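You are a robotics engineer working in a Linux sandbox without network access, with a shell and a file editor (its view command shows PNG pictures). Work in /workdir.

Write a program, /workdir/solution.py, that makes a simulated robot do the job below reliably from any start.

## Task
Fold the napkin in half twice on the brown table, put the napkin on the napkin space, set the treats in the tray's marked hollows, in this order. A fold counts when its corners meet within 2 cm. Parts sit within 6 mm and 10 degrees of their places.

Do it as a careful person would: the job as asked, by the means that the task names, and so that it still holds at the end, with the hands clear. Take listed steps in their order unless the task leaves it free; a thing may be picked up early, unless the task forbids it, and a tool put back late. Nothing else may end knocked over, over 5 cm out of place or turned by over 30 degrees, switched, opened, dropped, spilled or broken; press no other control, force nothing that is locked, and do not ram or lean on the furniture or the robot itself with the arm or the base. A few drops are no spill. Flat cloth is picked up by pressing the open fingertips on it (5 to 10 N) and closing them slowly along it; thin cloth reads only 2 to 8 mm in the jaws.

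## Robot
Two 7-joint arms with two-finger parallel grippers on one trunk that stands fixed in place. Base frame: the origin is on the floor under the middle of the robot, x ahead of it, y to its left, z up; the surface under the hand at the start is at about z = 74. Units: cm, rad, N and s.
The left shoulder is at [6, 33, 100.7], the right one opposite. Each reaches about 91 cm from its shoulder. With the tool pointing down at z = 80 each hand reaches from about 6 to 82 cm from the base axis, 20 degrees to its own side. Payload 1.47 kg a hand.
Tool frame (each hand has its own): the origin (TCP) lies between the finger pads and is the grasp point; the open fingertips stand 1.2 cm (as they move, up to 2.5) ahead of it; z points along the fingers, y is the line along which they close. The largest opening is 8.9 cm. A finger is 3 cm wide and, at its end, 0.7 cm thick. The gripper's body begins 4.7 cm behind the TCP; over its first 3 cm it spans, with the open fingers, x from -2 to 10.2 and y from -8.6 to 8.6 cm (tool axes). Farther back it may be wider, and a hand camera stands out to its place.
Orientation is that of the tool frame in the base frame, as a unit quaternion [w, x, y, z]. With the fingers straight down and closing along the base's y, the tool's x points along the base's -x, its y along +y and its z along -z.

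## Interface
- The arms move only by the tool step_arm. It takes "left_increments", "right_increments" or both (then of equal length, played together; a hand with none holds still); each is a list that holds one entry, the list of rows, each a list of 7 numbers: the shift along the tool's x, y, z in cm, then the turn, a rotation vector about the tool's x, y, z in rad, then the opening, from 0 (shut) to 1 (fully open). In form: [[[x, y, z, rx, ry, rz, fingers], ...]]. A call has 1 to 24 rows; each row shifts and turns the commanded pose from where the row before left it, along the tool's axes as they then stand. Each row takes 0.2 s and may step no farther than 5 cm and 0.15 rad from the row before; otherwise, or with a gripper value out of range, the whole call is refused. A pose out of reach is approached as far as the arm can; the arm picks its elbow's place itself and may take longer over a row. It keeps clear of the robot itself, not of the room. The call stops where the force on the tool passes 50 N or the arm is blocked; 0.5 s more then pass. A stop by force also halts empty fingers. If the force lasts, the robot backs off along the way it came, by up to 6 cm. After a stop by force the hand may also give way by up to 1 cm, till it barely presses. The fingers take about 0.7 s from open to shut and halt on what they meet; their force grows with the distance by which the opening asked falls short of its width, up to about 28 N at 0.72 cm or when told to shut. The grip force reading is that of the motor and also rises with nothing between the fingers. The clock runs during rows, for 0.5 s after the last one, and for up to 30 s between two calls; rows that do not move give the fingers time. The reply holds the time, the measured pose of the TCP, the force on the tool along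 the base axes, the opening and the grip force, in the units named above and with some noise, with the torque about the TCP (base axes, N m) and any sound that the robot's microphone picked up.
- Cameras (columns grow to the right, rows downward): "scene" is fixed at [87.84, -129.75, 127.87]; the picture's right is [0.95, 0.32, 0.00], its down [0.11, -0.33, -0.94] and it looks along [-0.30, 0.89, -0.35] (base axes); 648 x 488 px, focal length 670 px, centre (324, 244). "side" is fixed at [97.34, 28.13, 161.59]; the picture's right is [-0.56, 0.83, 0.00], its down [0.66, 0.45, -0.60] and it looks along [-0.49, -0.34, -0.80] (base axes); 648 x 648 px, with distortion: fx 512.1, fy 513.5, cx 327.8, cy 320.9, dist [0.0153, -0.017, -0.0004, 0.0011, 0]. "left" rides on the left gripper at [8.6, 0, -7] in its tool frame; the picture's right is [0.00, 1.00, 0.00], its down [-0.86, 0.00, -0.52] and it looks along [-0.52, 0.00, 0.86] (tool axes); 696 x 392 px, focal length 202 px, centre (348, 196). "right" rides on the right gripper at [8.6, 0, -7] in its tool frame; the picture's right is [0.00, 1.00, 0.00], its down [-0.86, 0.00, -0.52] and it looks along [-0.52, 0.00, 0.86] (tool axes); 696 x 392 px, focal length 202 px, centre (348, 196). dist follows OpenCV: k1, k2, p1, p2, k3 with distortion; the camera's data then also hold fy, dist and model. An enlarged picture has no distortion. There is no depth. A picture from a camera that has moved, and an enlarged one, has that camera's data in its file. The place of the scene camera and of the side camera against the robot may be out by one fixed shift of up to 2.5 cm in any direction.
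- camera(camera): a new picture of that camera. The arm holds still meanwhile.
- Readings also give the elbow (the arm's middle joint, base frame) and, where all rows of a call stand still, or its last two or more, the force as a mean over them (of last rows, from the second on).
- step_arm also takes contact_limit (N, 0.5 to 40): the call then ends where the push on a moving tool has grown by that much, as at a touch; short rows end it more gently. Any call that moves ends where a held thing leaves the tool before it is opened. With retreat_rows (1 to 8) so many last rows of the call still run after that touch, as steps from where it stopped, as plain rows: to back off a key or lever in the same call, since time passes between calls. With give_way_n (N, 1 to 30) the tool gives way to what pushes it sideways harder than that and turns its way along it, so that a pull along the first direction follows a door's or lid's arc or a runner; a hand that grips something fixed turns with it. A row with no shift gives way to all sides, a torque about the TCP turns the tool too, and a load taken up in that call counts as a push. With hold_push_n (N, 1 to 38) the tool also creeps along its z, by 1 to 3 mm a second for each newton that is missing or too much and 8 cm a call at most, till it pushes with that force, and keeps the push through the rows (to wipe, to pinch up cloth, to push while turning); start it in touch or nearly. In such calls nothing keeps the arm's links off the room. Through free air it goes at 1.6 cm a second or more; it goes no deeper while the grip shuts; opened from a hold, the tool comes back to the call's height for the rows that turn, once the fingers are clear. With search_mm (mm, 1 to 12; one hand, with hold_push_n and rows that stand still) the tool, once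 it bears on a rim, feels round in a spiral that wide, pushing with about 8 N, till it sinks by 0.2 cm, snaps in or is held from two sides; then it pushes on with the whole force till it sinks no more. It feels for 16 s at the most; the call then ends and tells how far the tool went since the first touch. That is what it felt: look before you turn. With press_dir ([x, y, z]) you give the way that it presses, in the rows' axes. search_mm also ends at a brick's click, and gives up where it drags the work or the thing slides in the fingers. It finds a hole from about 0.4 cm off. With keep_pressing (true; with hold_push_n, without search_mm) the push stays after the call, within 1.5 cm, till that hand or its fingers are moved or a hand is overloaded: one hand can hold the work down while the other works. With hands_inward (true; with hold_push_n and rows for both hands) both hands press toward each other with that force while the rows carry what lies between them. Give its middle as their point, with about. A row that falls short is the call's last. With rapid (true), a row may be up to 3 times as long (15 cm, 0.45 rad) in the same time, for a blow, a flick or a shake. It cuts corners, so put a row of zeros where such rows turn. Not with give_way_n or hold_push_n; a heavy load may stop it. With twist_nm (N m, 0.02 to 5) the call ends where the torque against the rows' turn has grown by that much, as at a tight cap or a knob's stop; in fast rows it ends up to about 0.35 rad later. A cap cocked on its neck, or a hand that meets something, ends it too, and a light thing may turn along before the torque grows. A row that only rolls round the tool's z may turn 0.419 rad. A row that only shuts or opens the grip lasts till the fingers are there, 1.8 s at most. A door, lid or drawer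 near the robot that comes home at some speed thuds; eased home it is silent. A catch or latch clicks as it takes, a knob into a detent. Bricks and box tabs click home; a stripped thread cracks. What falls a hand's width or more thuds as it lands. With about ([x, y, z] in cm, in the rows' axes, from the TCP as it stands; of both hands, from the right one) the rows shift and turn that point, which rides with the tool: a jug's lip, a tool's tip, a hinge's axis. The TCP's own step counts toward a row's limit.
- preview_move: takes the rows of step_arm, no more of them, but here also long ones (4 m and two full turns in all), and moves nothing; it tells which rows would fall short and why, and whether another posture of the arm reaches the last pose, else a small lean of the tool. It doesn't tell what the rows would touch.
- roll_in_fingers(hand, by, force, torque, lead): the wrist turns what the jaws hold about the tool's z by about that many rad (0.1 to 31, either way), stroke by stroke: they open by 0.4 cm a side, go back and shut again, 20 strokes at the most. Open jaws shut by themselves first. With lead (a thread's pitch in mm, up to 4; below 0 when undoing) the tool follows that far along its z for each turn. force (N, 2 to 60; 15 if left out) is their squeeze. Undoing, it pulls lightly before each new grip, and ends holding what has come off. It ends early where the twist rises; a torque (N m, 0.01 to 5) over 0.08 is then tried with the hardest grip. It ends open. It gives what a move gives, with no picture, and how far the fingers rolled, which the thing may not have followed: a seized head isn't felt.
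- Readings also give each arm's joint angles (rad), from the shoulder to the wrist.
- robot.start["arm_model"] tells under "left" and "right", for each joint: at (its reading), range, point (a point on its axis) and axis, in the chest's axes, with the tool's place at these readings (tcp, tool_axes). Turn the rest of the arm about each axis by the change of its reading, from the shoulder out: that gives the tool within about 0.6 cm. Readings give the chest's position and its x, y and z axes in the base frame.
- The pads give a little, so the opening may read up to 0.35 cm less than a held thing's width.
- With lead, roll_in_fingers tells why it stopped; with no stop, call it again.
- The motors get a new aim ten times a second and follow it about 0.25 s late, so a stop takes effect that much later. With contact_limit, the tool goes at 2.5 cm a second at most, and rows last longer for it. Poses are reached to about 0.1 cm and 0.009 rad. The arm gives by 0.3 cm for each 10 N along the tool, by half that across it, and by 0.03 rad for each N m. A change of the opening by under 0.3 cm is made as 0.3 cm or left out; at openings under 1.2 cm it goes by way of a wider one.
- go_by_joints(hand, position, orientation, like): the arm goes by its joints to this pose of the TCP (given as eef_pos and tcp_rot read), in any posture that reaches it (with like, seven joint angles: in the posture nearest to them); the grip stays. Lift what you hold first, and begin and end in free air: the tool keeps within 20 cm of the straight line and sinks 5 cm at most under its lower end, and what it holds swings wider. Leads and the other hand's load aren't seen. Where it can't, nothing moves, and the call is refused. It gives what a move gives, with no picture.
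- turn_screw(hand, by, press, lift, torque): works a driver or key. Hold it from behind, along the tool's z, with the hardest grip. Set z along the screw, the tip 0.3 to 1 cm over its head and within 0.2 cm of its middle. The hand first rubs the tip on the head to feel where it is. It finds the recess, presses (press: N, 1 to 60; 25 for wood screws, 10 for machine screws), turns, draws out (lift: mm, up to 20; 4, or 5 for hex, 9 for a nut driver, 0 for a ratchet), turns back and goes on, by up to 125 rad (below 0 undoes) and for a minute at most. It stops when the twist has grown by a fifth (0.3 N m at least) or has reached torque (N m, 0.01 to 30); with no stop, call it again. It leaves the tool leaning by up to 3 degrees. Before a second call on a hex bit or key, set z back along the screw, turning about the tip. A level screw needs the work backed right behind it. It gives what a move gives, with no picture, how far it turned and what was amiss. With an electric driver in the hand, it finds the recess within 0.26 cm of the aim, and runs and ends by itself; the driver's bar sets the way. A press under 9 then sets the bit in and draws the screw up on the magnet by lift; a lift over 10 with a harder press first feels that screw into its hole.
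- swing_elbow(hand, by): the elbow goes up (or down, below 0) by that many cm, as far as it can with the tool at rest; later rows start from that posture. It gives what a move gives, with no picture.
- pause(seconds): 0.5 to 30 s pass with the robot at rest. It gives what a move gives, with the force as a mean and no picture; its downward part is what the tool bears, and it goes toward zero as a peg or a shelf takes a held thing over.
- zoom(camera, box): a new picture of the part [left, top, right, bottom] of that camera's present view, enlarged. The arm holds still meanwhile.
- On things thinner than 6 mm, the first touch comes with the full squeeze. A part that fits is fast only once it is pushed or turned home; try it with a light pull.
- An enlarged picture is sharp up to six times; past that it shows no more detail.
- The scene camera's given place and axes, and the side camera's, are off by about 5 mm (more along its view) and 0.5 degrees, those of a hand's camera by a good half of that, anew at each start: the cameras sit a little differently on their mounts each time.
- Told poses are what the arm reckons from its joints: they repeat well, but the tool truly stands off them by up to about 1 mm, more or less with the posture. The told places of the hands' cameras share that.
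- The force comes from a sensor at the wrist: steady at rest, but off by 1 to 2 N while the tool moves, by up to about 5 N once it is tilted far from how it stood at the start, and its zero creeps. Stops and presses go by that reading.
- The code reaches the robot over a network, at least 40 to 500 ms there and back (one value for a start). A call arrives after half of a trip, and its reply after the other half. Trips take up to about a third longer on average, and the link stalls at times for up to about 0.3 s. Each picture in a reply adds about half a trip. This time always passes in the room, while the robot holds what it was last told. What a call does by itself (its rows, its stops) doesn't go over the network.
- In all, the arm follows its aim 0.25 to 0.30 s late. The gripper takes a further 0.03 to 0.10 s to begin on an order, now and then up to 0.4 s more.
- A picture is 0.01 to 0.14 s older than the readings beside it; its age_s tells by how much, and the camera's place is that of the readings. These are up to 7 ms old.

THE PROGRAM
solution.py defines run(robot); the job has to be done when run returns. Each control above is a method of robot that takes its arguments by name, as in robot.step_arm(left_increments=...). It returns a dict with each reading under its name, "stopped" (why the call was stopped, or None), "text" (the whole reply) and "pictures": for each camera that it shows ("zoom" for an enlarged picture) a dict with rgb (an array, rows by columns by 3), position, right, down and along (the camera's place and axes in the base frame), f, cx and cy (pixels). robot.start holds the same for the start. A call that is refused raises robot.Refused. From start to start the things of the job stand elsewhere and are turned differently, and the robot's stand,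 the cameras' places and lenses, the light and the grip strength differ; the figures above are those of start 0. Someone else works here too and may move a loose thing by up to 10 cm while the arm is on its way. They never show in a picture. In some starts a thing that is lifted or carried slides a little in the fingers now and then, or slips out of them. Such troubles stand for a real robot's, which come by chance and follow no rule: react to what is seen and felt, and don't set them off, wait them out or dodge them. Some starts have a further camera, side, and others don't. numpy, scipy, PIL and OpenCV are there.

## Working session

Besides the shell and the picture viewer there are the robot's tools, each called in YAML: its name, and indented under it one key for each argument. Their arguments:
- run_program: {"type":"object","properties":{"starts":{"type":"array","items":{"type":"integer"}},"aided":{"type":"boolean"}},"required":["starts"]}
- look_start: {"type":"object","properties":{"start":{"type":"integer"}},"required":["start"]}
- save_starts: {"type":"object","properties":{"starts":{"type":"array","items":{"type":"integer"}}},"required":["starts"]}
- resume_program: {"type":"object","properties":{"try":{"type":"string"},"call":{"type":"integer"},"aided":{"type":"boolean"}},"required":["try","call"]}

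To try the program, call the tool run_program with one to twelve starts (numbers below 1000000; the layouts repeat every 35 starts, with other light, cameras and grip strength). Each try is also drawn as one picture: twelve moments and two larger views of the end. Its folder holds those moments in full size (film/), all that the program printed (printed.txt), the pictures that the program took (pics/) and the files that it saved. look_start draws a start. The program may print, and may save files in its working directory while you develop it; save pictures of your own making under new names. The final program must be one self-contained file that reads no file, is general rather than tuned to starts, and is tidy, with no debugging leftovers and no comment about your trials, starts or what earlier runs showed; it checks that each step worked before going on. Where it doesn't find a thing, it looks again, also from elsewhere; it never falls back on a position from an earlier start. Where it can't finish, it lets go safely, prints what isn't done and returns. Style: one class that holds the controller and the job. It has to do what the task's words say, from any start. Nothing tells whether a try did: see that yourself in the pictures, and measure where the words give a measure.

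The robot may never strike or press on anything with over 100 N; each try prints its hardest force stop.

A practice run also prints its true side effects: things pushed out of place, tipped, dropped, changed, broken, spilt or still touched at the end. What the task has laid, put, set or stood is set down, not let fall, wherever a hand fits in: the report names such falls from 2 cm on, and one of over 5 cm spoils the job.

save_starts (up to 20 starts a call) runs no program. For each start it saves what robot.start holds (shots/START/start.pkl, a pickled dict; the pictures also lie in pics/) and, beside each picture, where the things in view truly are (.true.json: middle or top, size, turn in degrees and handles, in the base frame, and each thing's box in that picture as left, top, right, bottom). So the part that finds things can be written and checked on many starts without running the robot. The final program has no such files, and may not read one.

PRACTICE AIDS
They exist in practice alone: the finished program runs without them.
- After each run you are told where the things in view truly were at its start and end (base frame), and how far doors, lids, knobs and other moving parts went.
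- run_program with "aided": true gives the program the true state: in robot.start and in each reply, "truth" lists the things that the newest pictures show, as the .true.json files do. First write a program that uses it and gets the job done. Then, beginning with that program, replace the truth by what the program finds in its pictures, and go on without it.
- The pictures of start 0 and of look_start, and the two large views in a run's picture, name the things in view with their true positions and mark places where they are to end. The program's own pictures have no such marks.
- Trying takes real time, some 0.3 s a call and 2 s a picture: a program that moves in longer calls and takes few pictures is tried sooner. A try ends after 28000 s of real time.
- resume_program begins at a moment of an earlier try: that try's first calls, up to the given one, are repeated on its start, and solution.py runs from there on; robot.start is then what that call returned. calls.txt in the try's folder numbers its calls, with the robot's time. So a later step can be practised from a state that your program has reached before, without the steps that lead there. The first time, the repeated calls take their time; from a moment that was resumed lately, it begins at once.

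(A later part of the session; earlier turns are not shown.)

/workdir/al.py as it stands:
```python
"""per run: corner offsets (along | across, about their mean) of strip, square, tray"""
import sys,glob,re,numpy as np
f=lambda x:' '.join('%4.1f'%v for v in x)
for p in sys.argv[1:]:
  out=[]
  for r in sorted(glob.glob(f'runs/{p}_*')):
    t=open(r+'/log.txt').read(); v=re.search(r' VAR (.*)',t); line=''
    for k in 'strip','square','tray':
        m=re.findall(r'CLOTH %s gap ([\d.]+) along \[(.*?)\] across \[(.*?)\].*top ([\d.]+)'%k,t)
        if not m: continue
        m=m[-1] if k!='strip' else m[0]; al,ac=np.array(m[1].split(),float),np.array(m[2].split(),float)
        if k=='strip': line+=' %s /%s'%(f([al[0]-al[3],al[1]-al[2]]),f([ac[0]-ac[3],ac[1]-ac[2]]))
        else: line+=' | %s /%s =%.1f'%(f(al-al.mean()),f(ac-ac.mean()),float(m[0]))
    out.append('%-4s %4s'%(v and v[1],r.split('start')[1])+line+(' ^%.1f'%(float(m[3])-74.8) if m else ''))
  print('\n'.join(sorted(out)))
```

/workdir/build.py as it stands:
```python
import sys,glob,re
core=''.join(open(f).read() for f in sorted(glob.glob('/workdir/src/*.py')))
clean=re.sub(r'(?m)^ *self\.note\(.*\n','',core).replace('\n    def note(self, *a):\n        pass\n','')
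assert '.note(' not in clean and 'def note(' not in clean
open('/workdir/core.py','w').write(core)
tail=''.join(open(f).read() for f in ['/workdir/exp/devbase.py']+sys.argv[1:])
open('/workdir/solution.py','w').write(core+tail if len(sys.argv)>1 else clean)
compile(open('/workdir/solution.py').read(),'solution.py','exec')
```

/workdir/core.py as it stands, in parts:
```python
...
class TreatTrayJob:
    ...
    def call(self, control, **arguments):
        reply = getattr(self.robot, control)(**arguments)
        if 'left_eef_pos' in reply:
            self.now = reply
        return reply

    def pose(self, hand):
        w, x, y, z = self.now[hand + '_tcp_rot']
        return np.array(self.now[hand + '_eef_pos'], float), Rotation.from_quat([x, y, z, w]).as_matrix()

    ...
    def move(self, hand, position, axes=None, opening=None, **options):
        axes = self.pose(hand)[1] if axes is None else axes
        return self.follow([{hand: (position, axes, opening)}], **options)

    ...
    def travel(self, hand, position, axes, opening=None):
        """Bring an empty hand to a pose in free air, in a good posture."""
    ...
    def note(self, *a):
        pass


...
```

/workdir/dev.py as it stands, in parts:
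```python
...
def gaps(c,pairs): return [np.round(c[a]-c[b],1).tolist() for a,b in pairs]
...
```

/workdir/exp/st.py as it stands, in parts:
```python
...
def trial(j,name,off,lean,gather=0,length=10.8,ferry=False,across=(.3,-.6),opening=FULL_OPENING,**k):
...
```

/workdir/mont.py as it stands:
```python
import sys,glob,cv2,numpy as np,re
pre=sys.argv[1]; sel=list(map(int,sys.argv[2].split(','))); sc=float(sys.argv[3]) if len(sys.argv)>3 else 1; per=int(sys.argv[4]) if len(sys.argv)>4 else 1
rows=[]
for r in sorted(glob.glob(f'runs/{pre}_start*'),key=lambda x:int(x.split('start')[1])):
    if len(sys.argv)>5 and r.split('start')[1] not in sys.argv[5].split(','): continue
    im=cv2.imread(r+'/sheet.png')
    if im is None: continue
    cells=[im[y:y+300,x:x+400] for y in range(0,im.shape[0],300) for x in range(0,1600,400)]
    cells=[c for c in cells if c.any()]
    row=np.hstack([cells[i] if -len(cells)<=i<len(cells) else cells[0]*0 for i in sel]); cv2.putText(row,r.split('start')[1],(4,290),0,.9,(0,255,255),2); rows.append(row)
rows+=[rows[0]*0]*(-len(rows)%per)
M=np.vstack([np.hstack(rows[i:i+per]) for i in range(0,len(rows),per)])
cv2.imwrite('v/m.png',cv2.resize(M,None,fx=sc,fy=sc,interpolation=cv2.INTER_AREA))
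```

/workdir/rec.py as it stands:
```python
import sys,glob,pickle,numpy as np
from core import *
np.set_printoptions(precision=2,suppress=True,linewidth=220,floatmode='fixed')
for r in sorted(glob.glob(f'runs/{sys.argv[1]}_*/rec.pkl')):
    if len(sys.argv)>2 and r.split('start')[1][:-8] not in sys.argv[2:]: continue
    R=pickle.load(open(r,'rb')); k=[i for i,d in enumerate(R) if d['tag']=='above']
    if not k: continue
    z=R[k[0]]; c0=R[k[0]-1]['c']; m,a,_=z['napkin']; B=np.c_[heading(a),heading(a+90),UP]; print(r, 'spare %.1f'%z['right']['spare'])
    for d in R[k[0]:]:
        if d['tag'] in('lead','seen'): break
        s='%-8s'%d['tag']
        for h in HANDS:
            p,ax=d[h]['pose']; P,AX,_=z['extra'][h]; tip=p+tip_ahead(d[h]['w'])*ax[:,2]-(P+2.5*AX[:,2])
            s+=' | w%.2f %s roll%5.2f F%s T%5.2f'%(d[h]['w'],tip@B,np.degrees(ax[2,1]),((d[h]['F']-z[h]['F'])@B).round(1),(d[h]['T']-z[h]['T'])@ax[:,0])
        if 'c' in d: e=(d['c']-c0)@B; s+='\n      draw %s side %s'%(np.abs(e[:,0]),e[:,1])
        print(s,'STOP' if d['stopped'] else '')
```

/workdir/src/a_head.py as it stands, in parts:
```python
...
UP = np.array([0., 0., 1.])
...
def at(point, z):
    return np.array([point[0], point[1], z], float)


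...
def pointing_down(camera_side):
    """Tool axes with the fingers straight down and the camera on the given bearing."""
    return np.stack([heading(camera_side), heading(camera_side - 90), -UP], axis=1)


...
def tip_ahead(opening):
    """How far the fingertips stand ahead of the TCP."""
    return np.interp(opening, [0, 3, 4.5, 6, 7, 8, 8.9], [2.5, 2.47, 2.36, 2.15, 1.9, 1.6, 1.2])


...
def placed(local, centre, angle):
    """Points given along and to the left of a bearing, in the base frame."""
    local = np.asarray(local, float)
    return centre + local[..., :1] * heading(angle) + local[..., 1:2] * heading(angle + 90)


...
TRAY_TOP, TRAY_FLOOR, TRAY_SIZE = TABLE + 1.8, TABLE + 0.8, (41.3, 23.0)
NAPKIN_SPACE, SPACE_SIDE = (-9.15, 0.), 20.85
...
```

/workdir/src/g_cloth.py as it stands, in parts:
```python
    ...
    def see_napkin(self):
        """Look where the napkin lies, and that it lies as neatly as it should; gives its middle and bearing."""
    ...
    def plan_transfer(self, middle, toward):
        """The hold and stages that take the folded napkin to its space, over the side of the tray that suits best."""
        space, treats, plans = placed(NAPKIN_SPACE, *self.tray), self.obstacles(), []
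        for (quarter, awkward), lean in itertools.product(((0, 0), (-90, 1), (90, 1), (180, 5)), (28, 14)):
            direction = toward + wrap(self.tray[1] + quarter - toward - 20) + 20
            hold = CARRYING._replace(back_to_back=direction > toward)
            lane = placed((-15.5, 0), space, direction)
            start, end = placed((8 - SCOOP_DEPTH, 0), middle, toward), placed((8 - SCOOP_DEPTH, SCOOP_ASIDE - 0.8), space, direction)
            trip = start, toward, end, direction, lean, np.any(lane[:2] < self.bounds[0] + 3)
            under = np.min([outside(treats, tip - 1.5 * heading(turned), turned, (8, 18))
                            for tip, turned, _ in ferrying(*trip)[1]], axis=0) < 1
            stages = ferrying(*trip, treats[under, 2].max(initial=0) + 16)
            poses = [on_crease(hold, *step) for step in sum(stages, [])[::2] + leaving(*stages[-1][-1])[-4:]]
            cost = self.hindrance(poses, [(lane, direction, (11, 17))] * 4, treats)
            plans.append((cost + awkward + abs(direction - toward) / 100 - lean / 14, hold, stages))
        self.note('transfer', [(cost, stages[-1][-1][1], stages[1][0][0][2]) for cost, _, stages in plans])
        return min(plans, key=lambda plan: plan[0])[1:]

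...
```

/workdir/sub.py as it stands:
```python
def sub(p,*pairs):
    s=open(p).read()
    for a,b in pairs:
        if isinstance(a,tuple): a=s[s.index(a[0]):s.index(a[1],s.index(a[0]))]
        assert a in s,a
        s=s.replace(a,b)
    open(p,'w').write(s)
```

View /workdir/v/m.png

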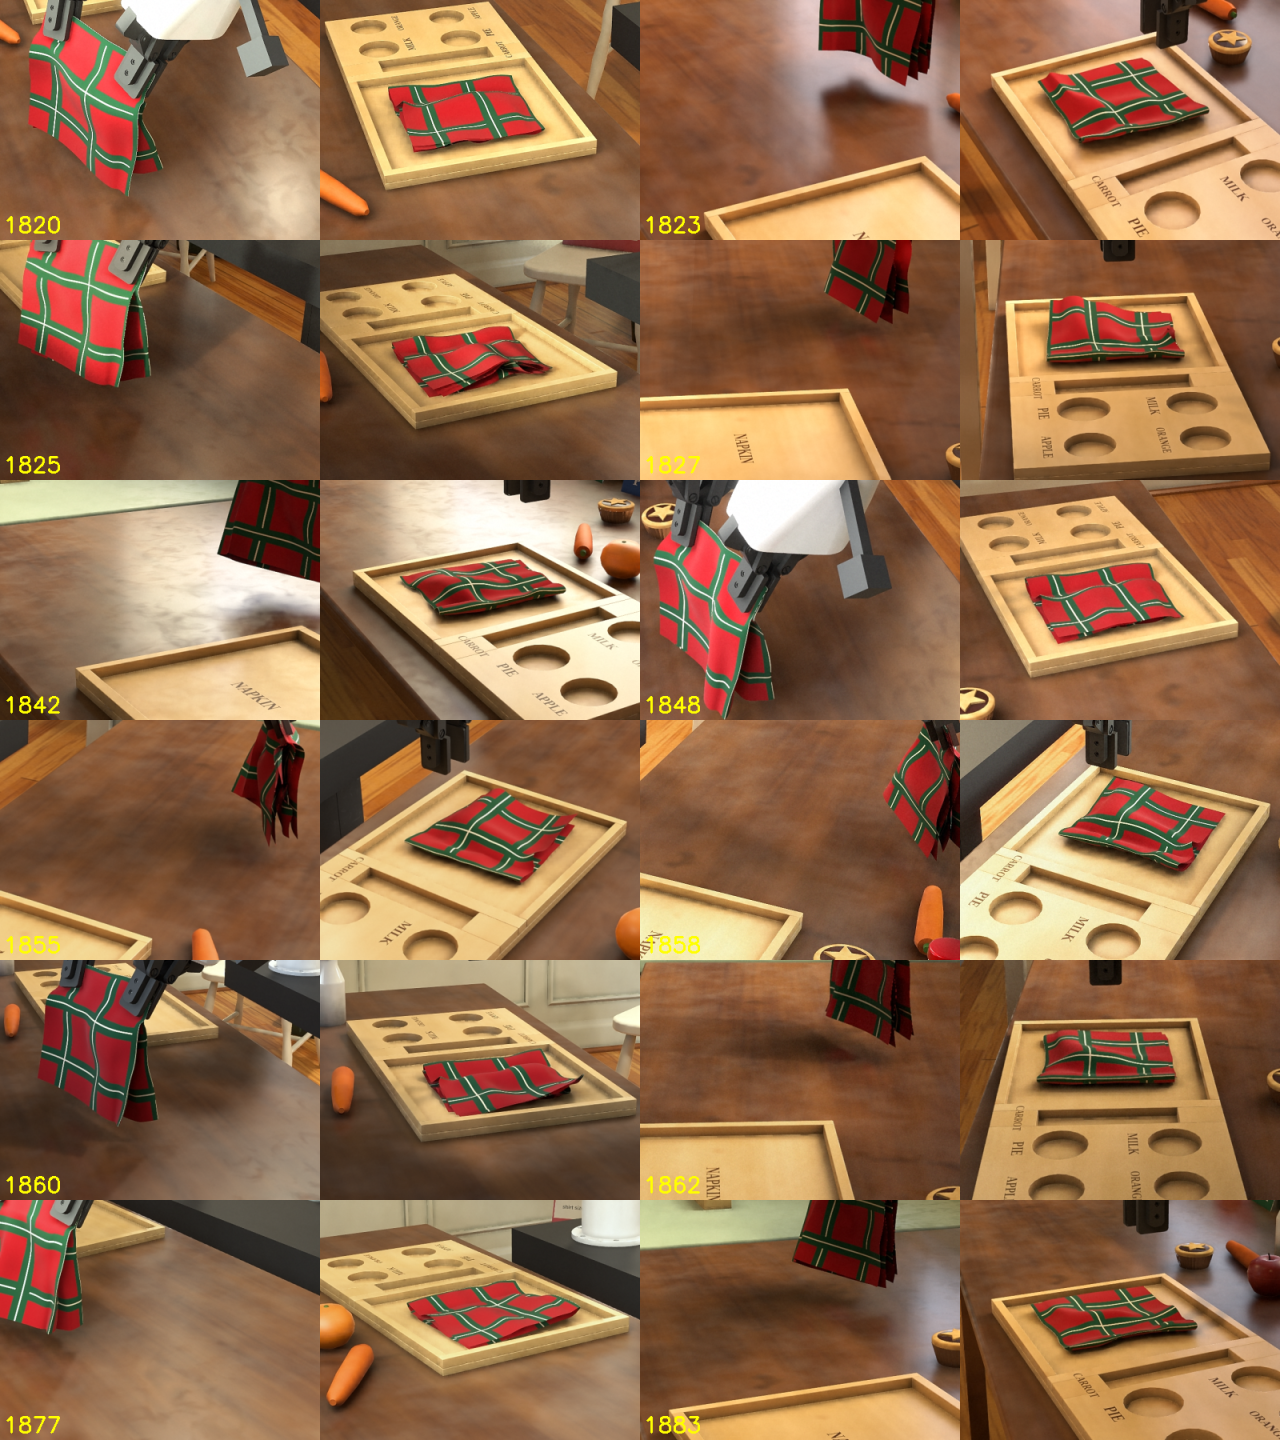

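```bash
cd /workdir; cat > exp/v.py <<'E'
def pat(j):
    m,a,_=j.napkin; c=at(placed(NAPKIN_SPACE,*j.tray),TRAY_FLOOR)
    axes=pointing_down(a+45-90); p=placed((-5.8,5.8),c,a)+tip_ahead(0)*UP
    j.travel('right',p+5*UP,axes,0); j.move('right',p+.8*UP,step=1.5)
    j.call('step_arm',right_increments=[[[0]*7]*6],hold_push_n=8); j.note('pat z',j.pose('right')[0][2]-2.5-TRAY_FLOOR)
    j.move('right',p+8*UP); j.see_napkin()
@guarded
def run(j):
    global SCOOP_ASIDE,SCOOP_DEPTH
    name,SCOOP_ASIDE,SCOOP_DEPTH=[('d46',.7,4.6),('d60',.7,6.0)][j.start_no//35%2]
    trial(j,name,-.55,0,length=12,opening=8.0,ferry=True); pat(j); print(j.gaps[-1])
E
python - <<'E'
from sub import sub
sub('src/g_cloth.py',("placed((8 - SCOOP_DEPTH, SCOOP_ASIDE - 0.8), space, direction)","placed((4.3, SCOOP_ASIDE - 0.8), space, direction)"))
E
python build.py exp/quick.py exp/st.py exp/v.py;  python -c "
print([35*k+l for k in range(54,56) for l in (0,3,5,7,22,28)])"
```

```text
[1890, 1893, 1895, 1897, 1912, 1918, 1925, 1928, 1930, 1932, 1947, 1953]
```

run_program:
  starts: [1890,1893,1895,1897,1912,1918,1925,1928,1930,1932,1947,1953]
  aided: true

```text
start 1890: the program ran to its end; ended at 130 s after 55 calls; force stops 0; side effects: none; picture: runs/059_start1890/film.png
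truly, at the start (base frame, cm): napkin middle [50.6, 17.4, 74.2], its own corners [[34.8, 33.3, 74.0], [34.2, 2.1, 74.0], [66.2, 1.2, 74.1], [66.8, 33.1, 74.0]], 100% lying open; brown table top [66.0, -5.0, 74.0], turned -90.0 degrees; napkin space top [47.1, -22.0, 74.8], turned -94.0 degrees; wooden treat tray middle [46.5, -31.1, 74.9], turned -94.0 degrees; small milk bottle middle [65.8, -58.3, 79.2], turned 145.0 degrees; mince pie middle [78.4, -30.0, 75.4], turned -69.0 degrees; small orange middle [68.8, -30.2, 76.2], turned 134.0 degrees; small apple middle [78.0, -13.7, 76.4], turned -91.0 degrees; carrot middle [64.8, -11.9, 75.1], turned 25.0 degrees
truly, at the end (base frame, cm): napkin middle [47.1, -22.2, 75.4], its own corners [[55.0, -15.0, 74.8], [53.5, -15.0, 75.0], [52.8, -15.3, 74.8], [54.9, -15.3, 74.9]], 22% lying open; brown table top [66.0, -5.0, 74.0], turned -90.0 degrees; napkin space top [47.1, -22.0, 74.8], turned -94.0 degrees; wooden treat tray middle [46.5, -31.1, 74.9], turned -94.0 degrees; small milk bottle middle [65.8, -58.3, 79.2], turned 145.0 degrees; mince pie middle [78.4, -30.0, 75.4], turned -69.0 degrees; small orange middle [68.8, -30.2, 76.2], turned 134.0 degrees; small apple middle [78.0, -13.7, 76.4], turned -91.0 degrees; carrot middle [64.8, -11.9, 75.1], turned 25.0 degrees
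d46 strip 0.2 square 0.7 square 0.7 tray 2.2 real 447
tray 2.2

start 1893: the program ran to its end; ended at 135 s after 55 calls; force stops 0; side effects: none; picture: runs/059_start1893/film.png
truly, at the start (base frame, cm): napkin middle [44.7, 30.1, 74.2], its own corners [[27.3, 44.2, 74.0], [30.0, 13.2, 74.0], [61.9, 15.6, 74.1], [59.2, 47.4, 74.0]], 100% lying open; brown table top [61.0, 5.0, 74.0], turned -90.0 degrees; napkin space top [42.1, -15.2, 74.8], turned -92.0 degrees; wooden treat tray middle [41.8, -24.3, 74.9], turned -92.0 degrees; small milk bottle middle [68.8, -18.4, 79.2], turned 52.0 degrees; mince pie middle [59.8, -11.5, 75.4], turned -129.0 degrees; small orange middle [69.5, -33.1, 76.2], turned 64.0 degrees; small apple middle [73.4, 6.1, 76.4], turned -31.0 degrees; carrot middle [64.9, 1.6, 75.1], turned 8.0 degrees; white greeting card middle [87.0, -41.0, 79.3], turned -106.0 degrees
truly, at the end (base frame, cm): napkin middle [42.0, -15.3, 75.3], its own corners [[49.7, -8.4, 74.8], [50.2, -9.4, 74.9], [50.0, -9.1, 74.8], [49.5, -8.5, 74.9]], 21% lying open; brown table top [61.0, 5.0, 74.0], turned -90.0 degrees; napkin space top [42.1, -15.2, 74.8], turned -92.0 degrees; wooden treat tray middle [41.8, -24.3, 74.9], turned -92.0 degrees; small milk bottle middle [68.8, -18.4, 79.2], turned 52.0 degrees; mince pie middle [59.8, -11.5, 75.4], turned -129.0 degrees; small orange middle [69.5, -33.1, 76.2], turned 64.0 degrees; small apple middle [73.4, 6.1, 76.4], turned -31.0 degrees; carrot middle [64.9, 1.6, 75.1], turned 8.0 degrees
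d46 strip 0.4 square 1.0 square 1.0 tray 1.3 real 496
tray 1.1

start 1895: the program ran to its end; ended at 119 s after 55 calls; force stops 0; side effects: none; picture: runs/059_start1895/film.png
truly, at the start (base frame, cm): napkin middle [58.3, 21.1, 74.2], its own corners [[47.5, 40.7, 74.0], [38.4, 11.0, 74.0], [68.8, 1.2, 74.1], [78.2, 31.7, 74.0]], 100% lying open; brown table top [71.0, -5.0, 74.0], turned -90.0 degrees; napkin space top [52.2, -12.9, 74.8], turned -90.0 degrees; wooden treat tray middle [52.3, -22.0, 74.9], turned -90.0 degrees; small milk bottle middle [65.3, -48.9, 79.2], turned -101.0 degrees; mince pie middle [85.8, -33.3, 75.4], turned -131.0 degrees; small orange middle [77.8, -24.0, 76.2], turned -39.0 degrees; small apple middle [67.6, -60.7, 76.4], turned 44.0 degrees; carrot middle [68.9, -15.4, 75.1], turned -10.0 degrees
truly, at the end (base frame, cm): napkin middle [52.5, -13.3, 75.4], its own corners [[59.5, -5.8, 75.0], [58.6, -6.2, 75.0], [58.3, -6.1, 74.8], [59.7, -5.7, 75.0]], 22% lying open; brown table top [71.0, -5.0, 74.0], turned -90.0 degrees; napkin space top [52.2, -12.9, 74.8], turned -90.0 degrees; wooden treat tray middle [52.3, -22.0, 74.9], turned -90.0 degrees; small milk bottle middle [65.3, -48.9, 79.2], turned -101.0 degrees; mince pie middle [85.8, -33.3, 75.4], turned -131.0 degrees; small orange middle [77.8, -24.0, 76.2], turned -39.0 degrees; small apple middle [67.6, -60.7, 76.4], turned 44.0 degrees; carrot middle [68.9, -15.4, 75.1], turned -10.0 degrees; blue greeting card middle [97.0, 7.0, 79.3], turned -81.0 degrees
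d46 strip 0.2 square 1.1 square 1.1 tray 1.4 real 406
tray 1.5

start 1897: the program ran to its end; ended at 118 s after 55 calls; force stops 0; side effects: none; picture: runs/059_start1897/film.png
truly, at the start (base frame, cm): napkin middle [56.4, 20.9, 74.2], its own corners [[35.8, 29.6, 74.0], [47.0, 0.6, 74.0], [77.0, 11.8, 74.1], [65.4, 41.6, 74.0]], 100% lying open; brown table top [66.0, -5.0, 74.0], turned -90.0 degrees; napkin space top [44.4, -21.4, 74.8], turned -87.0 degrees; wooden treat tray middle [44.8, -30.5, 74.9], turned -87.0 degrees; small milk bottle middle [65.6, -55.0, 79.2], turned 137.0 degrees; mince pie middle [64.4, -28.0, 75.4], turned -146.0 degrees; small orange middle [66.2, -45.2, 76.2], turned 88.0 degrees; small apple middle [81.1, -13.1, 76.4], turned 45.0 degrees; carrot middle [69.7, -16.3, 75.1], turned -17.0 degrees; white greeting card middle [92.0, -51.0, 79.3], turned -106.0 degrees
truly, at the end (base frame, cm): napkin middle [44.0, -21.2, 75.4], its own corners [[50.4, -13.1, 75.1], [50.4, -13.6, 75.1], [50.6, -14.2, 74.8], [49.7, -13.2, 75.4]], 20% lying open; brown table top [66.0, -5.0, 74.0], turned -90.0 degrees; napkin space top [44.4, -21.4, 74.8], turned -87.0 degrees; wooden treat tray middle [44.8, -30.5, 74.9], turned -87.0 degrees; small milk bottle middle [65.6, -55.0, 79.2], turned 137.0 degrees; mince pie middle [64.4, -28.0, 75.4], turned -146.0 degrees; small orange middle [66.2, -45.2, 76.2], turned 88.0 degrees; small apple middle [81.1, -13.1, 76.4], turned 45.0 degrees; carrot middle [69.7, -16.3, 75.1], turned -17.0 degrees
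d46 strip 0.9 square 0.7 square 0.7 tray 1.6 real 437
tray 1.5

start 1912: the program ran to its end; ended at 140 s after 57 calls; force stops 0; side effects: none; picture: runs/059_start1912/film.png
truly, at the start (base frame, cm): napkin middle [52.0, 27.6, 74.2], its own corners [[34.3, 41.3, 74.0], [37.7, 10.4, 74.0], [69.6, 13.5, 74.1], [66.0, 45.2, 74.0]], 100% lying open; brown table top [61.0, 5.0, 74.0], turned -90.0 degrees; napkin space top [41.6, -8.6, 74.8], turned -88.0 degrees; wooden treat tray middle [41.9, -17.8, 74.9], turned -88.0 degrees; small milk bottle middle [55.6, -43.3, 79.2], turned -176.0 degrees; mince pie middle [72.7, 9.1, 75.4], turned -95.0 degrees; small orange middle [59.3, -10.7, 76.2], turned -115.0 degrees; small apple middle [69.3, -31.8, 76.4], turned -48.0 degrees; carrot middle [61.3, 0.8, 75.1], turned -35.0 degrees; blue greeting card middle [87.0, 17.0, 79.3], turned -81.0 degrees; green greeting card middle [87.0, 33.0, 79.3], turned -96.0 degrees
truly, at the end (base frame, cm): napkin middle [41.9, -8.5, 75.3], its own corners [[48.5, -0.5, 75.3], [47.3, -0.5, 75.2], [48.7, -1.3, 74.8], [48.7, -1.1, 75.4]], 20% lying open; brown table top [61.0, 5.0, 74.0], turned -90.0 degrees; napkin space top [41.6, -8.6, 74.8], turned -88.0 degrees; wooden treat tray middle [41.9, -17.8, 74.9], turned -88.0 degrees; small milk bottle middle [55.6, -43.3, 79.2], turned -176.0 degrees; mince pie middle [72.7, 9.1, 75.4], turned -95.0 degrees; small orange middle [59.3, -10.7, 76.2], turned -115.0 degrees; small apple middle [69.3, -31.8, 76.4], turned -48.0 degrees; carrot middle [61.3, 0.8, 75.1], turned -35.0 degrees; blue greeting card middle [87.0, 17.0, 79.3], turned -81.0 degrees
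d46 strip 0.2 square 1.5 square 1.5 tray 1.7 real 470
tray 1.6

start 1918: the program ran to its end; ended at 134 s after 55 calls; force stops 0; side effects: none; picture: runs/059_start1918/film.png
truly, at the start (base frame, cm): napkin middle [57.3, 12.7, 74.2], its own corners [[39.7, 26.6, 74.0], [42.9, -4.4, 74.0], [74.7, -1.6, 74.1], [71.5, 30.2, 74.0]], 100% lying open; brown table top [66.0, -10.0, 74.0], turned -90.0 degrees; napkin space top [45.8, -30.8, 74.8], turned -84.0 degrees; wooden treat tray middle [46.8, -39.9, 74.9], turned -84.0 degrees; small milk bottle middle [77.5, -13.5, 79.2], turned -134.0 degrees; mince pie middle [63.2, -11.4, 75.4], turned -149.0 degrees; small orange middle [68.9, -53.9, 76.2], turned 117.0 degrees; small apple middle [67.6, -25.2, 76.4], turned -160.0 degrees; carrot middle [70.3, -12.4, 75.1], turned -5.0 degrees
truly, at the end (base frame, cm): napkin middle [45.9, -31.0, 75.3], its own corners [[52.5, -22.7, 74.9], [51.1, -23.2, 74.8], [51.8, -23.3, 74.8], [52.5, -23.1, 74.9]], 22% lying open; brown table top [66.0, -10.0, 74.0], turned -90.0 degrees; napkin space top [45.9, -30.8, 74.8], turned -84.0 degrees; wooden treat tray middle [46.8, -39.9, 74.9], turned -84.0 degrees; small milk bottle middle [77.5, -13.5, 79.2], turned -134.0 degrees; mince pie middle [63.2, -11.4, 75.4], turned -149.0 degrees; small orange middle [68.9, -53.9, 76.2], turned 117.0 degrees; small apple middle [67.6, -25.2, 76.4], turned -160.0 degrees; carrot middle [70.3, -12.4, 75.1], turned -5.0 degrees
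d46 strip 0.2 square 1.2 square 1.2 tray 1.5 real 488
tray 1.6

start 1925: the program ran to its end; ended at 126 s after 56 calls; force stops 0; side effects: none; picture: runs/059_start1925/film.png
truly, at the start (base frame, cm): napkin middle [50.6, 17.4, 74.2], its own corners [[34.8, 33.3, 74.0], [34.2, 2.1, 74.0], [66.2, 1.2, 74.1], [66.8, 33.1, 74.0]], 100% lying open; brown table top [66.0, -5.0, 74.0], turned -90.0 degrees; napkin space top [47.1, -22.0, 74.8], turned -94.0 degrees; wooden treat tray middle [46.5, -31.1, 74.9], turned -94.0 degrees; small milk bottle middle [65.8, -58.3, 79.2], turned 145.0 degrees; mince pie middle [78.4, -30.0, 75.4], turned -69.0 degrees; small orange middle [68.8, -30.2, 76.2], turned 134.0 degrees; small apple middle [78.0, -13.7, 76.4], turned -91.0 degrees; carrot middle [64.8, -11.9, 75.1], turned 25.0 degrees
truly, at the end (base frame, cm): napkin middle [46.8, -22.5, 75.4], its own corners [[53.7, -15.1, 75.2], [53.5, -15.4, 74.9], [53.3, -16.6, 74.8], [54.2, -15.4, 76.0]], 21% lying open; brown table top [66.0, -5.0, 74.0], turned -90.0 degrees; napkin space top [47.1, -22.0, 74.8], turned -94.0 degrees; wooden treat tray middle [46.5, -31.1, 74.9], turned -94.0 degrees; small milk bottle middle [65.8, -58.3, 79.2], turned 145.0 degrees; mince pie middle [78.4, -30.0, 75.4], turned -69.0 degrees; small orange middle [68.8, -30.2, 76.2], turned 134.0 degrees; small apple middle [78.0, -13.7, 76.4], turned -91.0 degrees; carrot middle [64.8, -11.9, 75.1], turned 25.0 degrees
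d60 strip 0.5 square 1.8 square 1.8 tray 2.4 real 460
tray 1.9

start 1928: the program ran to its end; ended at 129 s after 56 calls; force stops 0; side effects: none; picture: runs/059_start1928/film.png
truly, at the start (base frame, cm): napkin middle [44.7, 30.1, 74.2], its own corners [[27.3, 44.2, 74.0], [30.0, 13.2, 74.0], [61.9, 15.6, 74.1], [59.2, 47.4, 74.0]], 100% lying open; brown table top [61.0, 5.0, 74.0], turned -90.0 degrees; napkin space top [42.1, -15.2, 74.8], turned -92.0 degrees; wooden treat tray middle [41.8, -24.3, 74.9], turned -92.0 degrees; small milk bottle middle [68.8, -18.4, 79.2], turned 52.0 degrees; mince pie middle [59.8, -11.5, 75.4], turned -129.0 degrees; small orange middle [69.5, -33.1, 76.2], turned 64.0 degrees; small apple middle [73.4, 6.1, 76.4], turned -31.0 degrees; carrot middle [64.9, 1.6, 75.1], turned 8.0 degrees
truly, at the end (base frame, cm): napkin middle [42.1, -14.5, 75.4], its own corners [[49.3, -7.2, 74.8], [48.7, -6.8, 74.8], [49.6, -7.5, 74.8], [49.2, -7.5, 75.1]], 21% lying open; brown table top [61.0, 5.0, 74.0], turned -90.0 degrees; napkin space top [42.1, -15.2, 74.8], turned -92.0 degrees; wooden treat tray middle [41.8, -24.3, 74.9], turned -92.0 degrees; small milk bottle middle [68.8, -18.4, 79.2], turned 52.0 degrees; mince pie middle [59.8, -11.5, 75.4], turned -129.0 degrees; small orange middle [69.5, -33.1, 76.2], turned 64.0 degrees; small apple middle [73.4, 6.1, 76.4], turned -31.0 degrees; carrot middle [64.9, 1.6, 75.1], turned 8.0 degrees
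d60 strip 0.2 square 0.9 square 0.9 tray 1.2 real 475
tray 1.1

start 1930: the program ran to its end; ended at 167 s after 62 calls; force stops 0; side effects: none; picture: runs/059_start1930/film.png
truly, at the start (base frame, cm): napkin middle [58.3, 21.1, 74.2], its own corners [[47.5, 40.7, 74.0], [38.4, 11.0, 74.0], [68.8, 1.2, 74.1], [78.2, 31.7, 74.0]], 100% lying open; brown table top [71.0, -5.0, 74.0], turned -90.0 degrees; napkin space top [52.2, -12.9, 74.8], turned -90.0 degrees; wooden treat tray middle [52.3, -22.0, 74.9], turned -90.0 degrees; small milk bottle middle [65.3, -48.9, 79.2], turned -101.0 degrees; mince pie middle [85.8, -33.3, 75.4], turned -131.0 degrees; small orange middle [77.8, -24.0, 76.2], turned -39.0 degrees; small apple middle [67.6, -60.7, 76.4], turned 44.0 degrees; carrot middle [68.9, -15.4, 75.1], turned -10.0 degrees
truly, at the end (base frame, cm): napkin middle [52.4, -14.3, 75.5], its own corners [[60.1, -8.8, 75.0], [58.4, -8.0, 75.1], [56.9, -5.7, 74.8], [60.3, -9.4, 75.5]], 18% lying open; brown table top [71.0, -5.0, 74.0], turned -90.0 degrees; napkin space top [52.2, -12.9, 74.8], turned -90.0 degrees; wooden treat tray middle [52.3, -22.0, 74.9], turned -90.0 degrees; small milk bottle middle [65.3, -48.9, 79.2], turned -101.0 degrees; mince pie middle [85.8, -33.3, 75.4], turned -131.0 degrees; small orange middle [77.8, -24.0, 76.2], turned -39.0 degrees; small apple middle [67.6, -60.7, 76.4], turned 44.0 degrees; carrot middle [68.9, -15.4, 75.1], turned -10.0 degrees; blue greeting card middle [97.0, 7.0, 79.3], turned -81.0 degrees
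d60 strip 0.2 square 2.2 square 2.2 square 2.3 tray 5.1 real 578
tray 5.1

start 1932: the program ran to its end; ended at 194 s after 87 calls; force stops 0; side effects: none; picture: runs/059_start1932/film.png
truly, at the start (base frame, cm): napkin middle [56.4, 20.9, 74.2], its own corners [[35.8, 29.6, 74.0], [47.0, 0.6, 74.0], [77.0, 11.8, 74.1], [65.4, 41.6, 74.0]], 100% lying open; brown table top [66.0, -5.0, 74.0], turned -90.0 degrees; napkin space top [44.4, -21.4, 74.8], turned -87.0 degrees; wooden treat tray middle [44.8, -30.5, 74.9], turned -87.0 degrees; small milk bottle middle [65.6, -55.0, 79.2], turned 137.0 degrees; mince pie middle [64.4, -28.0, 75.4], turned -146.0 degrees; small orange middle [66.1, -45.3, 76.2], turned 88.0 degrees; small apple middle [81.1, -13.1, 76.4], turned 45.0 degrees; carrot middle [69.7, -16.3, 75.1], turned -17.0 degrees
truly, at the end (base frame, cm): napkin middle [44.3, -22.5, 75.3], its own corners [[51.7, -14.7, 74.8], [52.1, -16.6, 74.9], [50.1, -15.9, 74.8], [51.5, -16.8, 75.4]], 19% lying open; brown table top [66.0, -5.0, 74.0], turned -90.0 degrees; napkin space top [44.4, -21.4, 74.8], turned -87.0 degrees; wooden treat tray middle [44.8, -30.5, 74.9], turned -87.0 degrees; small milk bottle middle [65.6, -55.0, 79.2], turned 137.0 degrees; mince pie middle [64.4, -28.0, 75.4], turned -146.0 degrees; small orange middle [66.1, -45.3, 76.2], turned 88.0 degrees; small apple middle [81.1, -13.1, 76.4], turned 45.0 degrees; carrot middle [69.7, -16.3, 75.1], turned -17.0 degrees
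d60 open 42.6 strip 3.1 strip 2.0 square 2.6 square 2.6 tray 2.1 real 661
tray 2.2

start 1947: the program ran to its end; ended at 132 s after 56 calls; force stops 0; side effects: none; picture: runs/059_start1947/film.png
truly, at the start (base frame, cm): napkin middle [52.0, 27.6, 74.2], its own corners [[34.3, 41.3, 74.0], [37.7, 10.4, 74.0], [69.6, 13.5, 74.1], [66.0, 45.2, 74.0]], 100% lying open; brown table top [61.0, 5.0, 74.0], turned -90.0 degrees; napkin space top [41.6, -8.6, 74.8], turned -88.0 degrees; wooden treat tray middle [41.9, -17.8, 74.9], turned -88.0 degrees; small milk bottle middle [55.6, -43.3, 79.2], turned -176.0 degrees; mince pie middle [72.7, 9.1, 75.4], turned -95.0 degrees; small orange middle [59.3, -10.7, 76.2], turned -115.0 degrees; small apple middle [69.3, -31.8, 76.4], turned -48.0 degrees; carrot middle [61.3, 0.8, 75.1], turned -35.0 degrees
truly, at the end (base frame, cm): napkin middle [41.5, -9.5, 75.4], its own corners [[48.2, -1.3, 74.8], [48.5, -3.6, 75.1], [48.8, -2.9, 75.2], [48.5, -2.0, 75.1]], 22% lying open; brown table top [61.0, 5.0, 74.0], turned -90.0 degrees; napkin space top [41.6, -8.6, 74.8], turned -88.0 degrees; wooden treat tray middle [41.9, -17.8, 74.9], turned -88.0 degrees; small milk bottle middle [55.6, -43.3, 79.2], turned -176.0 degrees; mince pie middle [72.7, 9.1, 75.4], turned -95.0 degrees; small orange middle [59.3, -10.7, 76.2], turned -115.0 degrees; small apple middle [69.3, -31.8, 76.4], turned -48.0 degrees; carrot middle [61.3, 0.8, 75.1], turned -35.0 degrees; blue greeting card middle [87.0, 17.0, 79.3], turned -81.0 degrees
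d60 strip 0.6 square 0.7 square 0.7 tray 2.4 real 488
tray 2.3

start 1953: the program ran to its end; ended at 125 s after 55 calls; force stops 0; side effects: none; picture: runs/059_start1953/film.png
truly, at the start (base frame, cm): napkin middle [57.3, 12.7, 74.2], its own corners [[39.7, 26.6, 74.0], [42.9, -4.4, 74.0], [74.7, -1.6, 74.1], [71.5, 30.2, 74.0]], 100% lying open; brown table top [66.0, -10.0, 74.0], turned -90.0 degrees; napkin space top [45.8, -30.8, 74.8], turned -84.0 degrees; wooden treat tray middle [46.8, -39.9, 74.9], turned -84.0 degrees; small milk bottle middle [77.5, -13.5, 79.2], turned -134.0 degrees; mince pie middle [63.2, -11.4, 75.4], turned -149.0 degrees; small orange middle [68.9, -53.9, 76.2], turned 117.0 degrees; small apple middle [67.6, -25.2, 76.4], turned -160.0 degrees; carrot middle [70.3, -12.4, 75.1], turned -5.0 degrees
truly, at the end (base frame, cm): napkin middle [45.9, -31.5, 75.4], its own corners [[52.3, -23.4, 75.0], [51.3, -22.8, 75.1], [51.1, -23.4, 75.0], [52.9, -24.7, 75.0]], 22% lying open; brown table top [66.0, -10.0, 74.0], turned -90.0 degrees; napkin space top [45.9, -30.8, 74.8], turned -84.0 degrees; wooden treat tray middle [46.8, -39.9, 74.9], turned -84.0 degrees; small milk bottle middle [77.5, -13.5, 79.2], turned -134.0 degrees; mince pie middle [63.2, -11.4, 75.4], turned -149.0 degrees; small orange middle [68.9, -53.9, 76.2], turned 117.0 degrees; small apple middle [67.6, -25.2, 76.4], turned -160.0 degrees; carrot middle [70.3, -12.4, 75.1], turned -5.0 degrees
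d60 strip 0.2 square 2.0 square 2.0 tray 2.3 real 443
tray 2.5
```

```bash
cd /workdir; python al.py 059; python rec.py 059 | grep -E "start|draw" | paste - - | sed 's/runs.059_start//; s/.rec.pkl//'; grep -h "scoop\|pinch" runs/059_*/log.txt | tr '\n' ' '; echo; cut -c1-170 runs/059_start1932/log.txt | head -24; python mont.py 059 3,-2,-1 0.8 1 1890,1930,1947,1953,1925
```

```text
d46  1890  0.0 -0.2 / 0.0  0.1 | -0.2  0.1  0.2 -0.0 / 0.3 -0.4 -0.0  0.2 =0.7 | -0.2 -0.1  0.2  0.1 / 0.9 -0.6 -1.2  0.8 =2.2 ^2.0
d46  1893  0.0  0.0 /-0.4  0.4 | -0.3  0.3  0.3 -0.3 /-0.2  0.3  0.2 -0.5 =1.0 | -0.4  0.5  0.2 -0.3 /-0.2  0.3  0.2 -0.3 =1.1 ^2.0
d46  1895  0.1  0.0 / 0.0  0.0 | -0.2  0.3  0.4 -0.5 /-0.0 -0.1  0.4 -0.2 =1.1 | -0.2  0.2  0.2 -0.2 / 0.5 -0.4 -0.7  0.7 =1.5 ^2.2
d46  1897 -0.3  0.0 /-0.1  0.2 | -0.1 -0.2  0.4 -0.2 / 0.3 -0.2  0.0 -0.2 =0.7 | -0.5  0.1  0.7 -0.4 / 0.1  0.1  0.2 -0.6 =1.5 ^2.4
d46  1912  0.2  0.1 / 0.0  0.2 | -0.1 -0.7  0.4  0.5 / 0.0 -0.4 -0.1  0.4 =1.5 | -0.4 -0.4  0.4  0.2 / 0.2 -1.0  0.4  0.4 =1.6 ^2.2
d46  1918  0.1  0.1 / 0.1 -0.2 | -0.2  0.1  0.4 -0.1 / 0.4 -0.8  0.1  0.2 =1.2 | -0.3  0.1  0.2  0.1 / 0.6 -1.0 -0.2  0.5 =1.6 ^2.0
d60  1925  0.2 -0.2 /-0.4  0.3 | -0.3 -0.7  1.0 -0.1 /-0.1 -0.4  0.3  0.3 =1.9 | -0.6 -0.2  1.0 -0.2 / 0.0 -0.2 -0.3  0.5 =1.9 ^2.2
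d60  1928 -0.1 -0.2 /-0.2  0.2 |  0.1 -0.3  0.1  0.2 /-0.2  0.2  0.4 -0.4 =0.9 | -0.0 -0.4  0.2  0.3 / 0.1 -0.5  0.4  0.0 =1.1 ^3.2
d60  1930  0.0  0.1 / 0.0  0.1 |  0.1 -0.9  0.1  0.7 / 0.4 -0.9 -0.2  0.7 =2.3 |  0.8  0.0 -2.3  1.4 / 1.2 -0.6 -2.1  1.3 =5.1 ^2.4
d60  1932 -0.7 -0.9 / 0.5  2.9 | -1.0  0.9 -0.4  0.3 / 0.5  0.9 -1.3 -0.1 =2.6 | -1.3  0.6 -0.2  0.8 / 0.4  0.7 -1.2  0.1 =2.2 ^2.0
d60  1947  0.1 -0.5 / 0.0 -0.2 | -0.4  0.1  0.1  0.2 /-0.0 -0.5  0.2  0.2 =0.7 | -1.2  1.1  0.5 -0.5 /-0.3  0.0  0.3  0.0 =2.3 ^2.9
d60  1953 -0.2  0.0 / 0.0  0.1 | -0.2 -0.7 -0.1  0.9 / 0.2 -0.6 -0.1  0.5 =1.9 | -0.2 -0.8 -0.2  1.2 / 0.5 -0.5 -0.8  0.9 =2.5 ^2.1
1890 spare 11.4	      draw [3.67 4.37 4.61 3.89] side [-0.16 -0.01  0.19 -0.14] 
1893 spare 9.2	      draw [3.99 5.18 4.75 4.23] side [1.27 1.60 1.86 1.07] 
1895 spare 2.2	      draw [3.61 4.30 4.43 3.80] side [-0.16 -0.05  0.20 -0.22] 
1897 spare 11.2	      draw [3.75 4.16 4.20 3.67] side [-0.35 -0.13 -0.23 -0.53] 
1912 spare 3.2	      draw [2.88 4.34 4.21 3.97] side [-0.97 -0.07 -0.25 -0.41] 
1918 spare 14.3	      draw [3.55 4.82 4.07 3.48] side [ 0.05  0.54  0.26 -0.14] 
1925 spare 11.3	      draw [3.78 4.27 5.83 4.23] side [-0.43 -0.03  0.64 -0.38] 
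1928 spare 9.5	      draw [3.83 4.31 4.46 3.94] side [-0.13  0.00  0.17 -0.39] 
1930 spare 1.9	      draw [4.09 4.29 4.41 4.01] side [ 0.04 -0.29 -0.35 -0.14] 
1932 spare 10.7	      draw [4.94 5.84 6.56 4.74] side [2.79 2.96 4.50 2.54] 
1947 spare 3.2	      draw [3.84 4.12 4.34 4.38] side [-0.27 -0.03 -0.02 -0.12] 
1953 spare 14.2	      draw [3.89 4.21 4.46 4.65] side [-0.16 -0.14  0.06 -0.13] 
10|32 pinch ((left 0.15) (right 0.15)) 24|73 pinch ((left 0.21) (right 0.24)) 40|103 scoop 0.24 10|26 pinch ((left 0.17) (right 0.17)) 24|76 pinch ((left 0.36) (right 0.23)) 40|109 scoop 0.23 10|26 pinch ((left 0.16) (right 0.16)) 24|63 pinch ((left 0.24) (right 0.20)) 40|92 scoop 0.32 10|31 pinch ((left 0.15) (right 0.15)) 24|65 pinch ((left 0.24) (right 0.24)) 40|93 scoop 0.24 10|37 pinch ((left 0.16) (right 0.16)) 25|81 pinch ((left 0.24) (right 0.20)) 42|113 scoop 0.20 10|37 pinch ((left 0.16) (right 0.16)) 24|78 pinch ((left 0.26) (right 0.19)) 40|108 scoop 0.26 10|35 pinch ((left 0.16) (right 0.16)) 24|70 pinch ((left 0.24) (right 0.20)) 40|100 scoop 0.28 10|28 pinch ((left 0.17) (right 0.17)) 25|69 pinch ((left 0.24) (right 0.21)) 41|101 scoop 0.21 10|39 pinch ((left 0.16) (right 0.16)) 24|85 pinch ((left 0.19) (right 0.26)) 40|122 scoop 0.16 47|137 scoop 0.26 10|32 pinch ((left 0.15) (right 0.00)) 25|58 pinch ((left 0.15) (right 0.15)) 39|108 pinch ((left 0.15) (right 0.21)) 56|142 pinch ((left 0.32) (right 0.21)) 72|171 scoop 0.25 10|29 pinch ((left 0.16) (right 0.16)) 24|77 pinch ((left 0.23) (right 0.23)) 41|107 scoop 0.23 10|30 pinch ((left 0.16) (right 0.16)) 25|68 pinch ((left 0.24) (right 0.24)) 40|98 scoop 0.36 
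0|0 VAR d60
4|9 plan 0.31 [ 49.31  17.35 112.14  34.63] 243
10|32 pinch ((left 0.15) (right 0.00))
15|37 napkin (32.00 32.00) 0.32 [56.   14.58 74.  ] 201.27
15|37 mark right None
17|39 CLOTH open gap 42.63 along [ 15.   14.6 -13.2 -13.9] across [-16.1  15.5  15.7 -16.3] z [74.2 74.  74.1 74. ] top 75.50 open 0.91 ctr [ 0.7 -0.5  0.2] at [56.3 20.9
17|39 plan 0.31 [ 49.31  17.35 112.14  34.63] 243
25|58 pinch ((left 0.15) (right 0.15))
30|72 CLOTH strip gap 3.14 along [-16.7  14.9  15.8 -16. ] across [ 8.3 10.8  7.9  7.8] z [74.  74.  74.1 74.2] top 76.70 open 0.47 ctr [-0.3  1.8  0.4] at [50.99 14.15 7
30|72 plan 0.00 [ 42.  12. 200.   0.] 69
39|108 pinch ((left 0.15) (right 0.21))
44|115 napkin (32.00 16.00) 0.16 [63.56  8.78 74.  ] 199.86
44|115 mark left None
46|117 CLOTH strip gap 1.99 along [-12.4  11.2  12.  -12.2] across [8.7 9.6 7.8 7.8] z [74.  74.  74.1 74.3] top 77.00 open 0.39 ctr [-0.5  0.1  0.5] at [51.95 11.37 74. 
46|117 plan 0.00 [ 42.  12. 200.   0.] 69
56|142 pinch ((left 0.32) (right 0.21))
57|146 SHORT {'left': array([ 0.1,  0. , -0.5]), 'right': array([ 0. , -0.1, -0.6])} time_s: 145.5 | left_eef_pos: [57.97, 23.78, 90.06] | left_tcp_rot: [0.207, 0.579, 0.
66|160 CLOTH square gap 2.65 along [-7.8 -5.9 -7.2 -6.5] across [8.8 9.2 7.  8.2] z [74.  74.1 74.  74.2] top 77.40 open 0.19 ctr [-1.   0.7  0.8] at [43.54 13.27 74.  ] 
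67|160 CLOTH square gap 2.65 along [-7.8 -5.9 -7.2 -6.5] across [8.8 9.2 7.  8.2] z [74.  74.1 74.  74.2] top 77.40 open 0.19 ctr [-1.   0.7  0.8] at [43.54 13.27 74.  ] 
67|160 transfer ((-1.27 273.00 89.00) (-0.27 273.00 89.00) (45.05 183.00 92.90) (23.38 183.00 92.90) (0.63 363.00 89.00) (1.63 363.00 89.00) (4.07 93.00 89.00) (5.07 93.0
72|171 scoop 0.25
80|184 CLOTH tray gap 2.10 along [-8.4 -6.5 -7.3 -6.4] across [8.4 8.7 6.9 8.1] z [74.8 74.9 74.8 75.4] top 76.80 open 0.19 ctr [-1.   0.7  0.3] at [ 43.6  -23.53  75.  ]
85|193 pat z 0.05
87|194 CLOTH tray gap 2.19 along [-8.4 -6.5 -7.3 -6.3] across [8.4 8.7 6.8 8.1] z [74.8 74.9 74.8 75.4] top 76.80 open 0.19 ctr [-1.   0.7  0.3] at [ 43.7  -23.53  75.  ]
```

View /workdir/v/m.png

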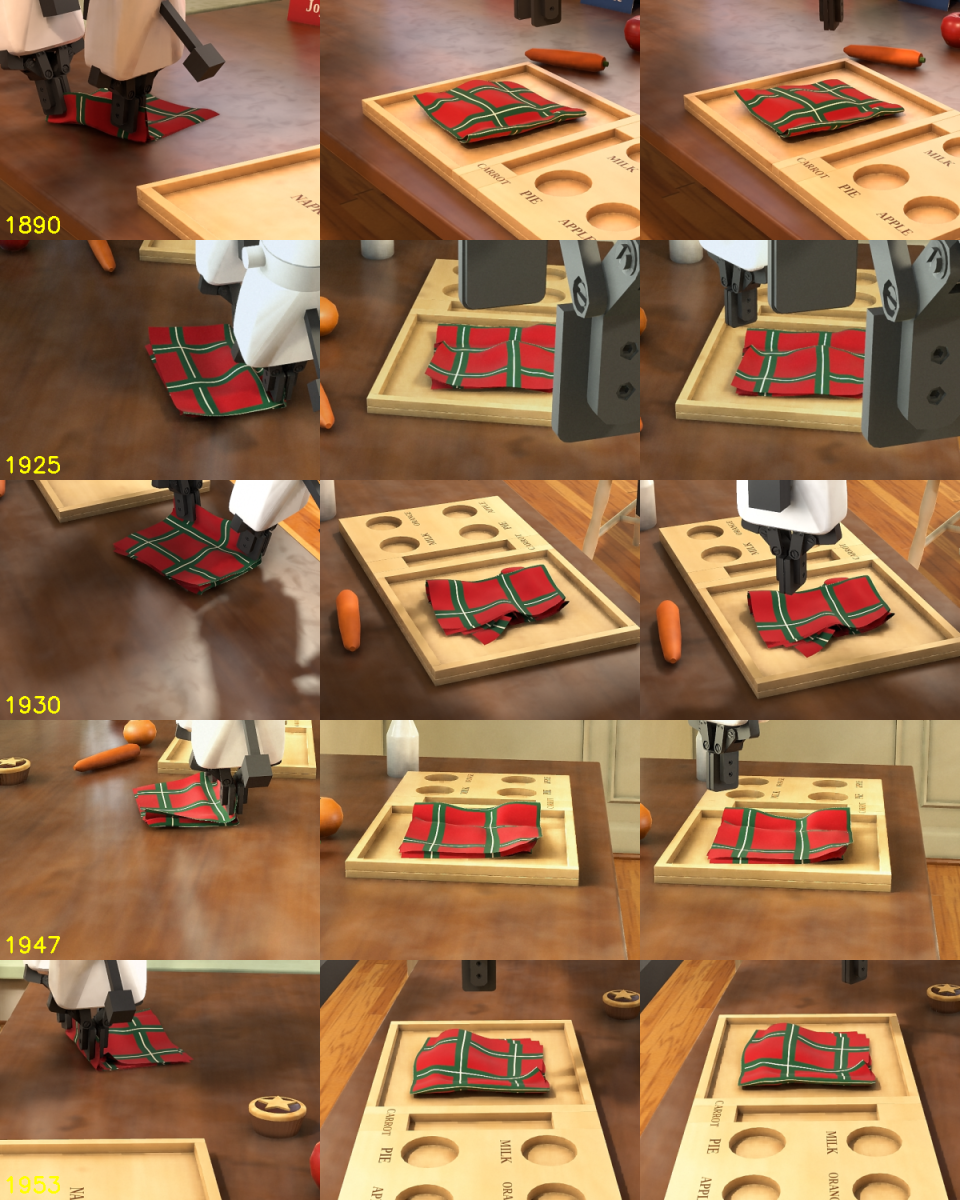

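```bash
cd /workdir
cat > exp/v.py <<'E'
@guarded
def run(j):
    name,off,lean=[('l38',-.1,38),('l24',-.1,24)][j.start_no//35%2]
    trial(j,name,off,lean,length=12,opening=8.0,ferry=True)
E
python - <<'E'
from sub import sub
sub('src/g_cloth.py',("placed((4.3, SCOOP_ASIDE - 0.8), space, direction)","placed((8 - SCOOP_DEPTH, SCOOP_ASIDE - 0.8), space, direction)"))
E
python build.py exp/quick.py exp/st.py exp/v.py;  python -c "
print([35*k+l for k in range(56,58) for l in (0,3,5,7,22,28)])"
```

```text
[1960, 1963, 1965, 1967, 1982, 1988, 1995, 1998, 2000, 2002, 2017, 2023]
```

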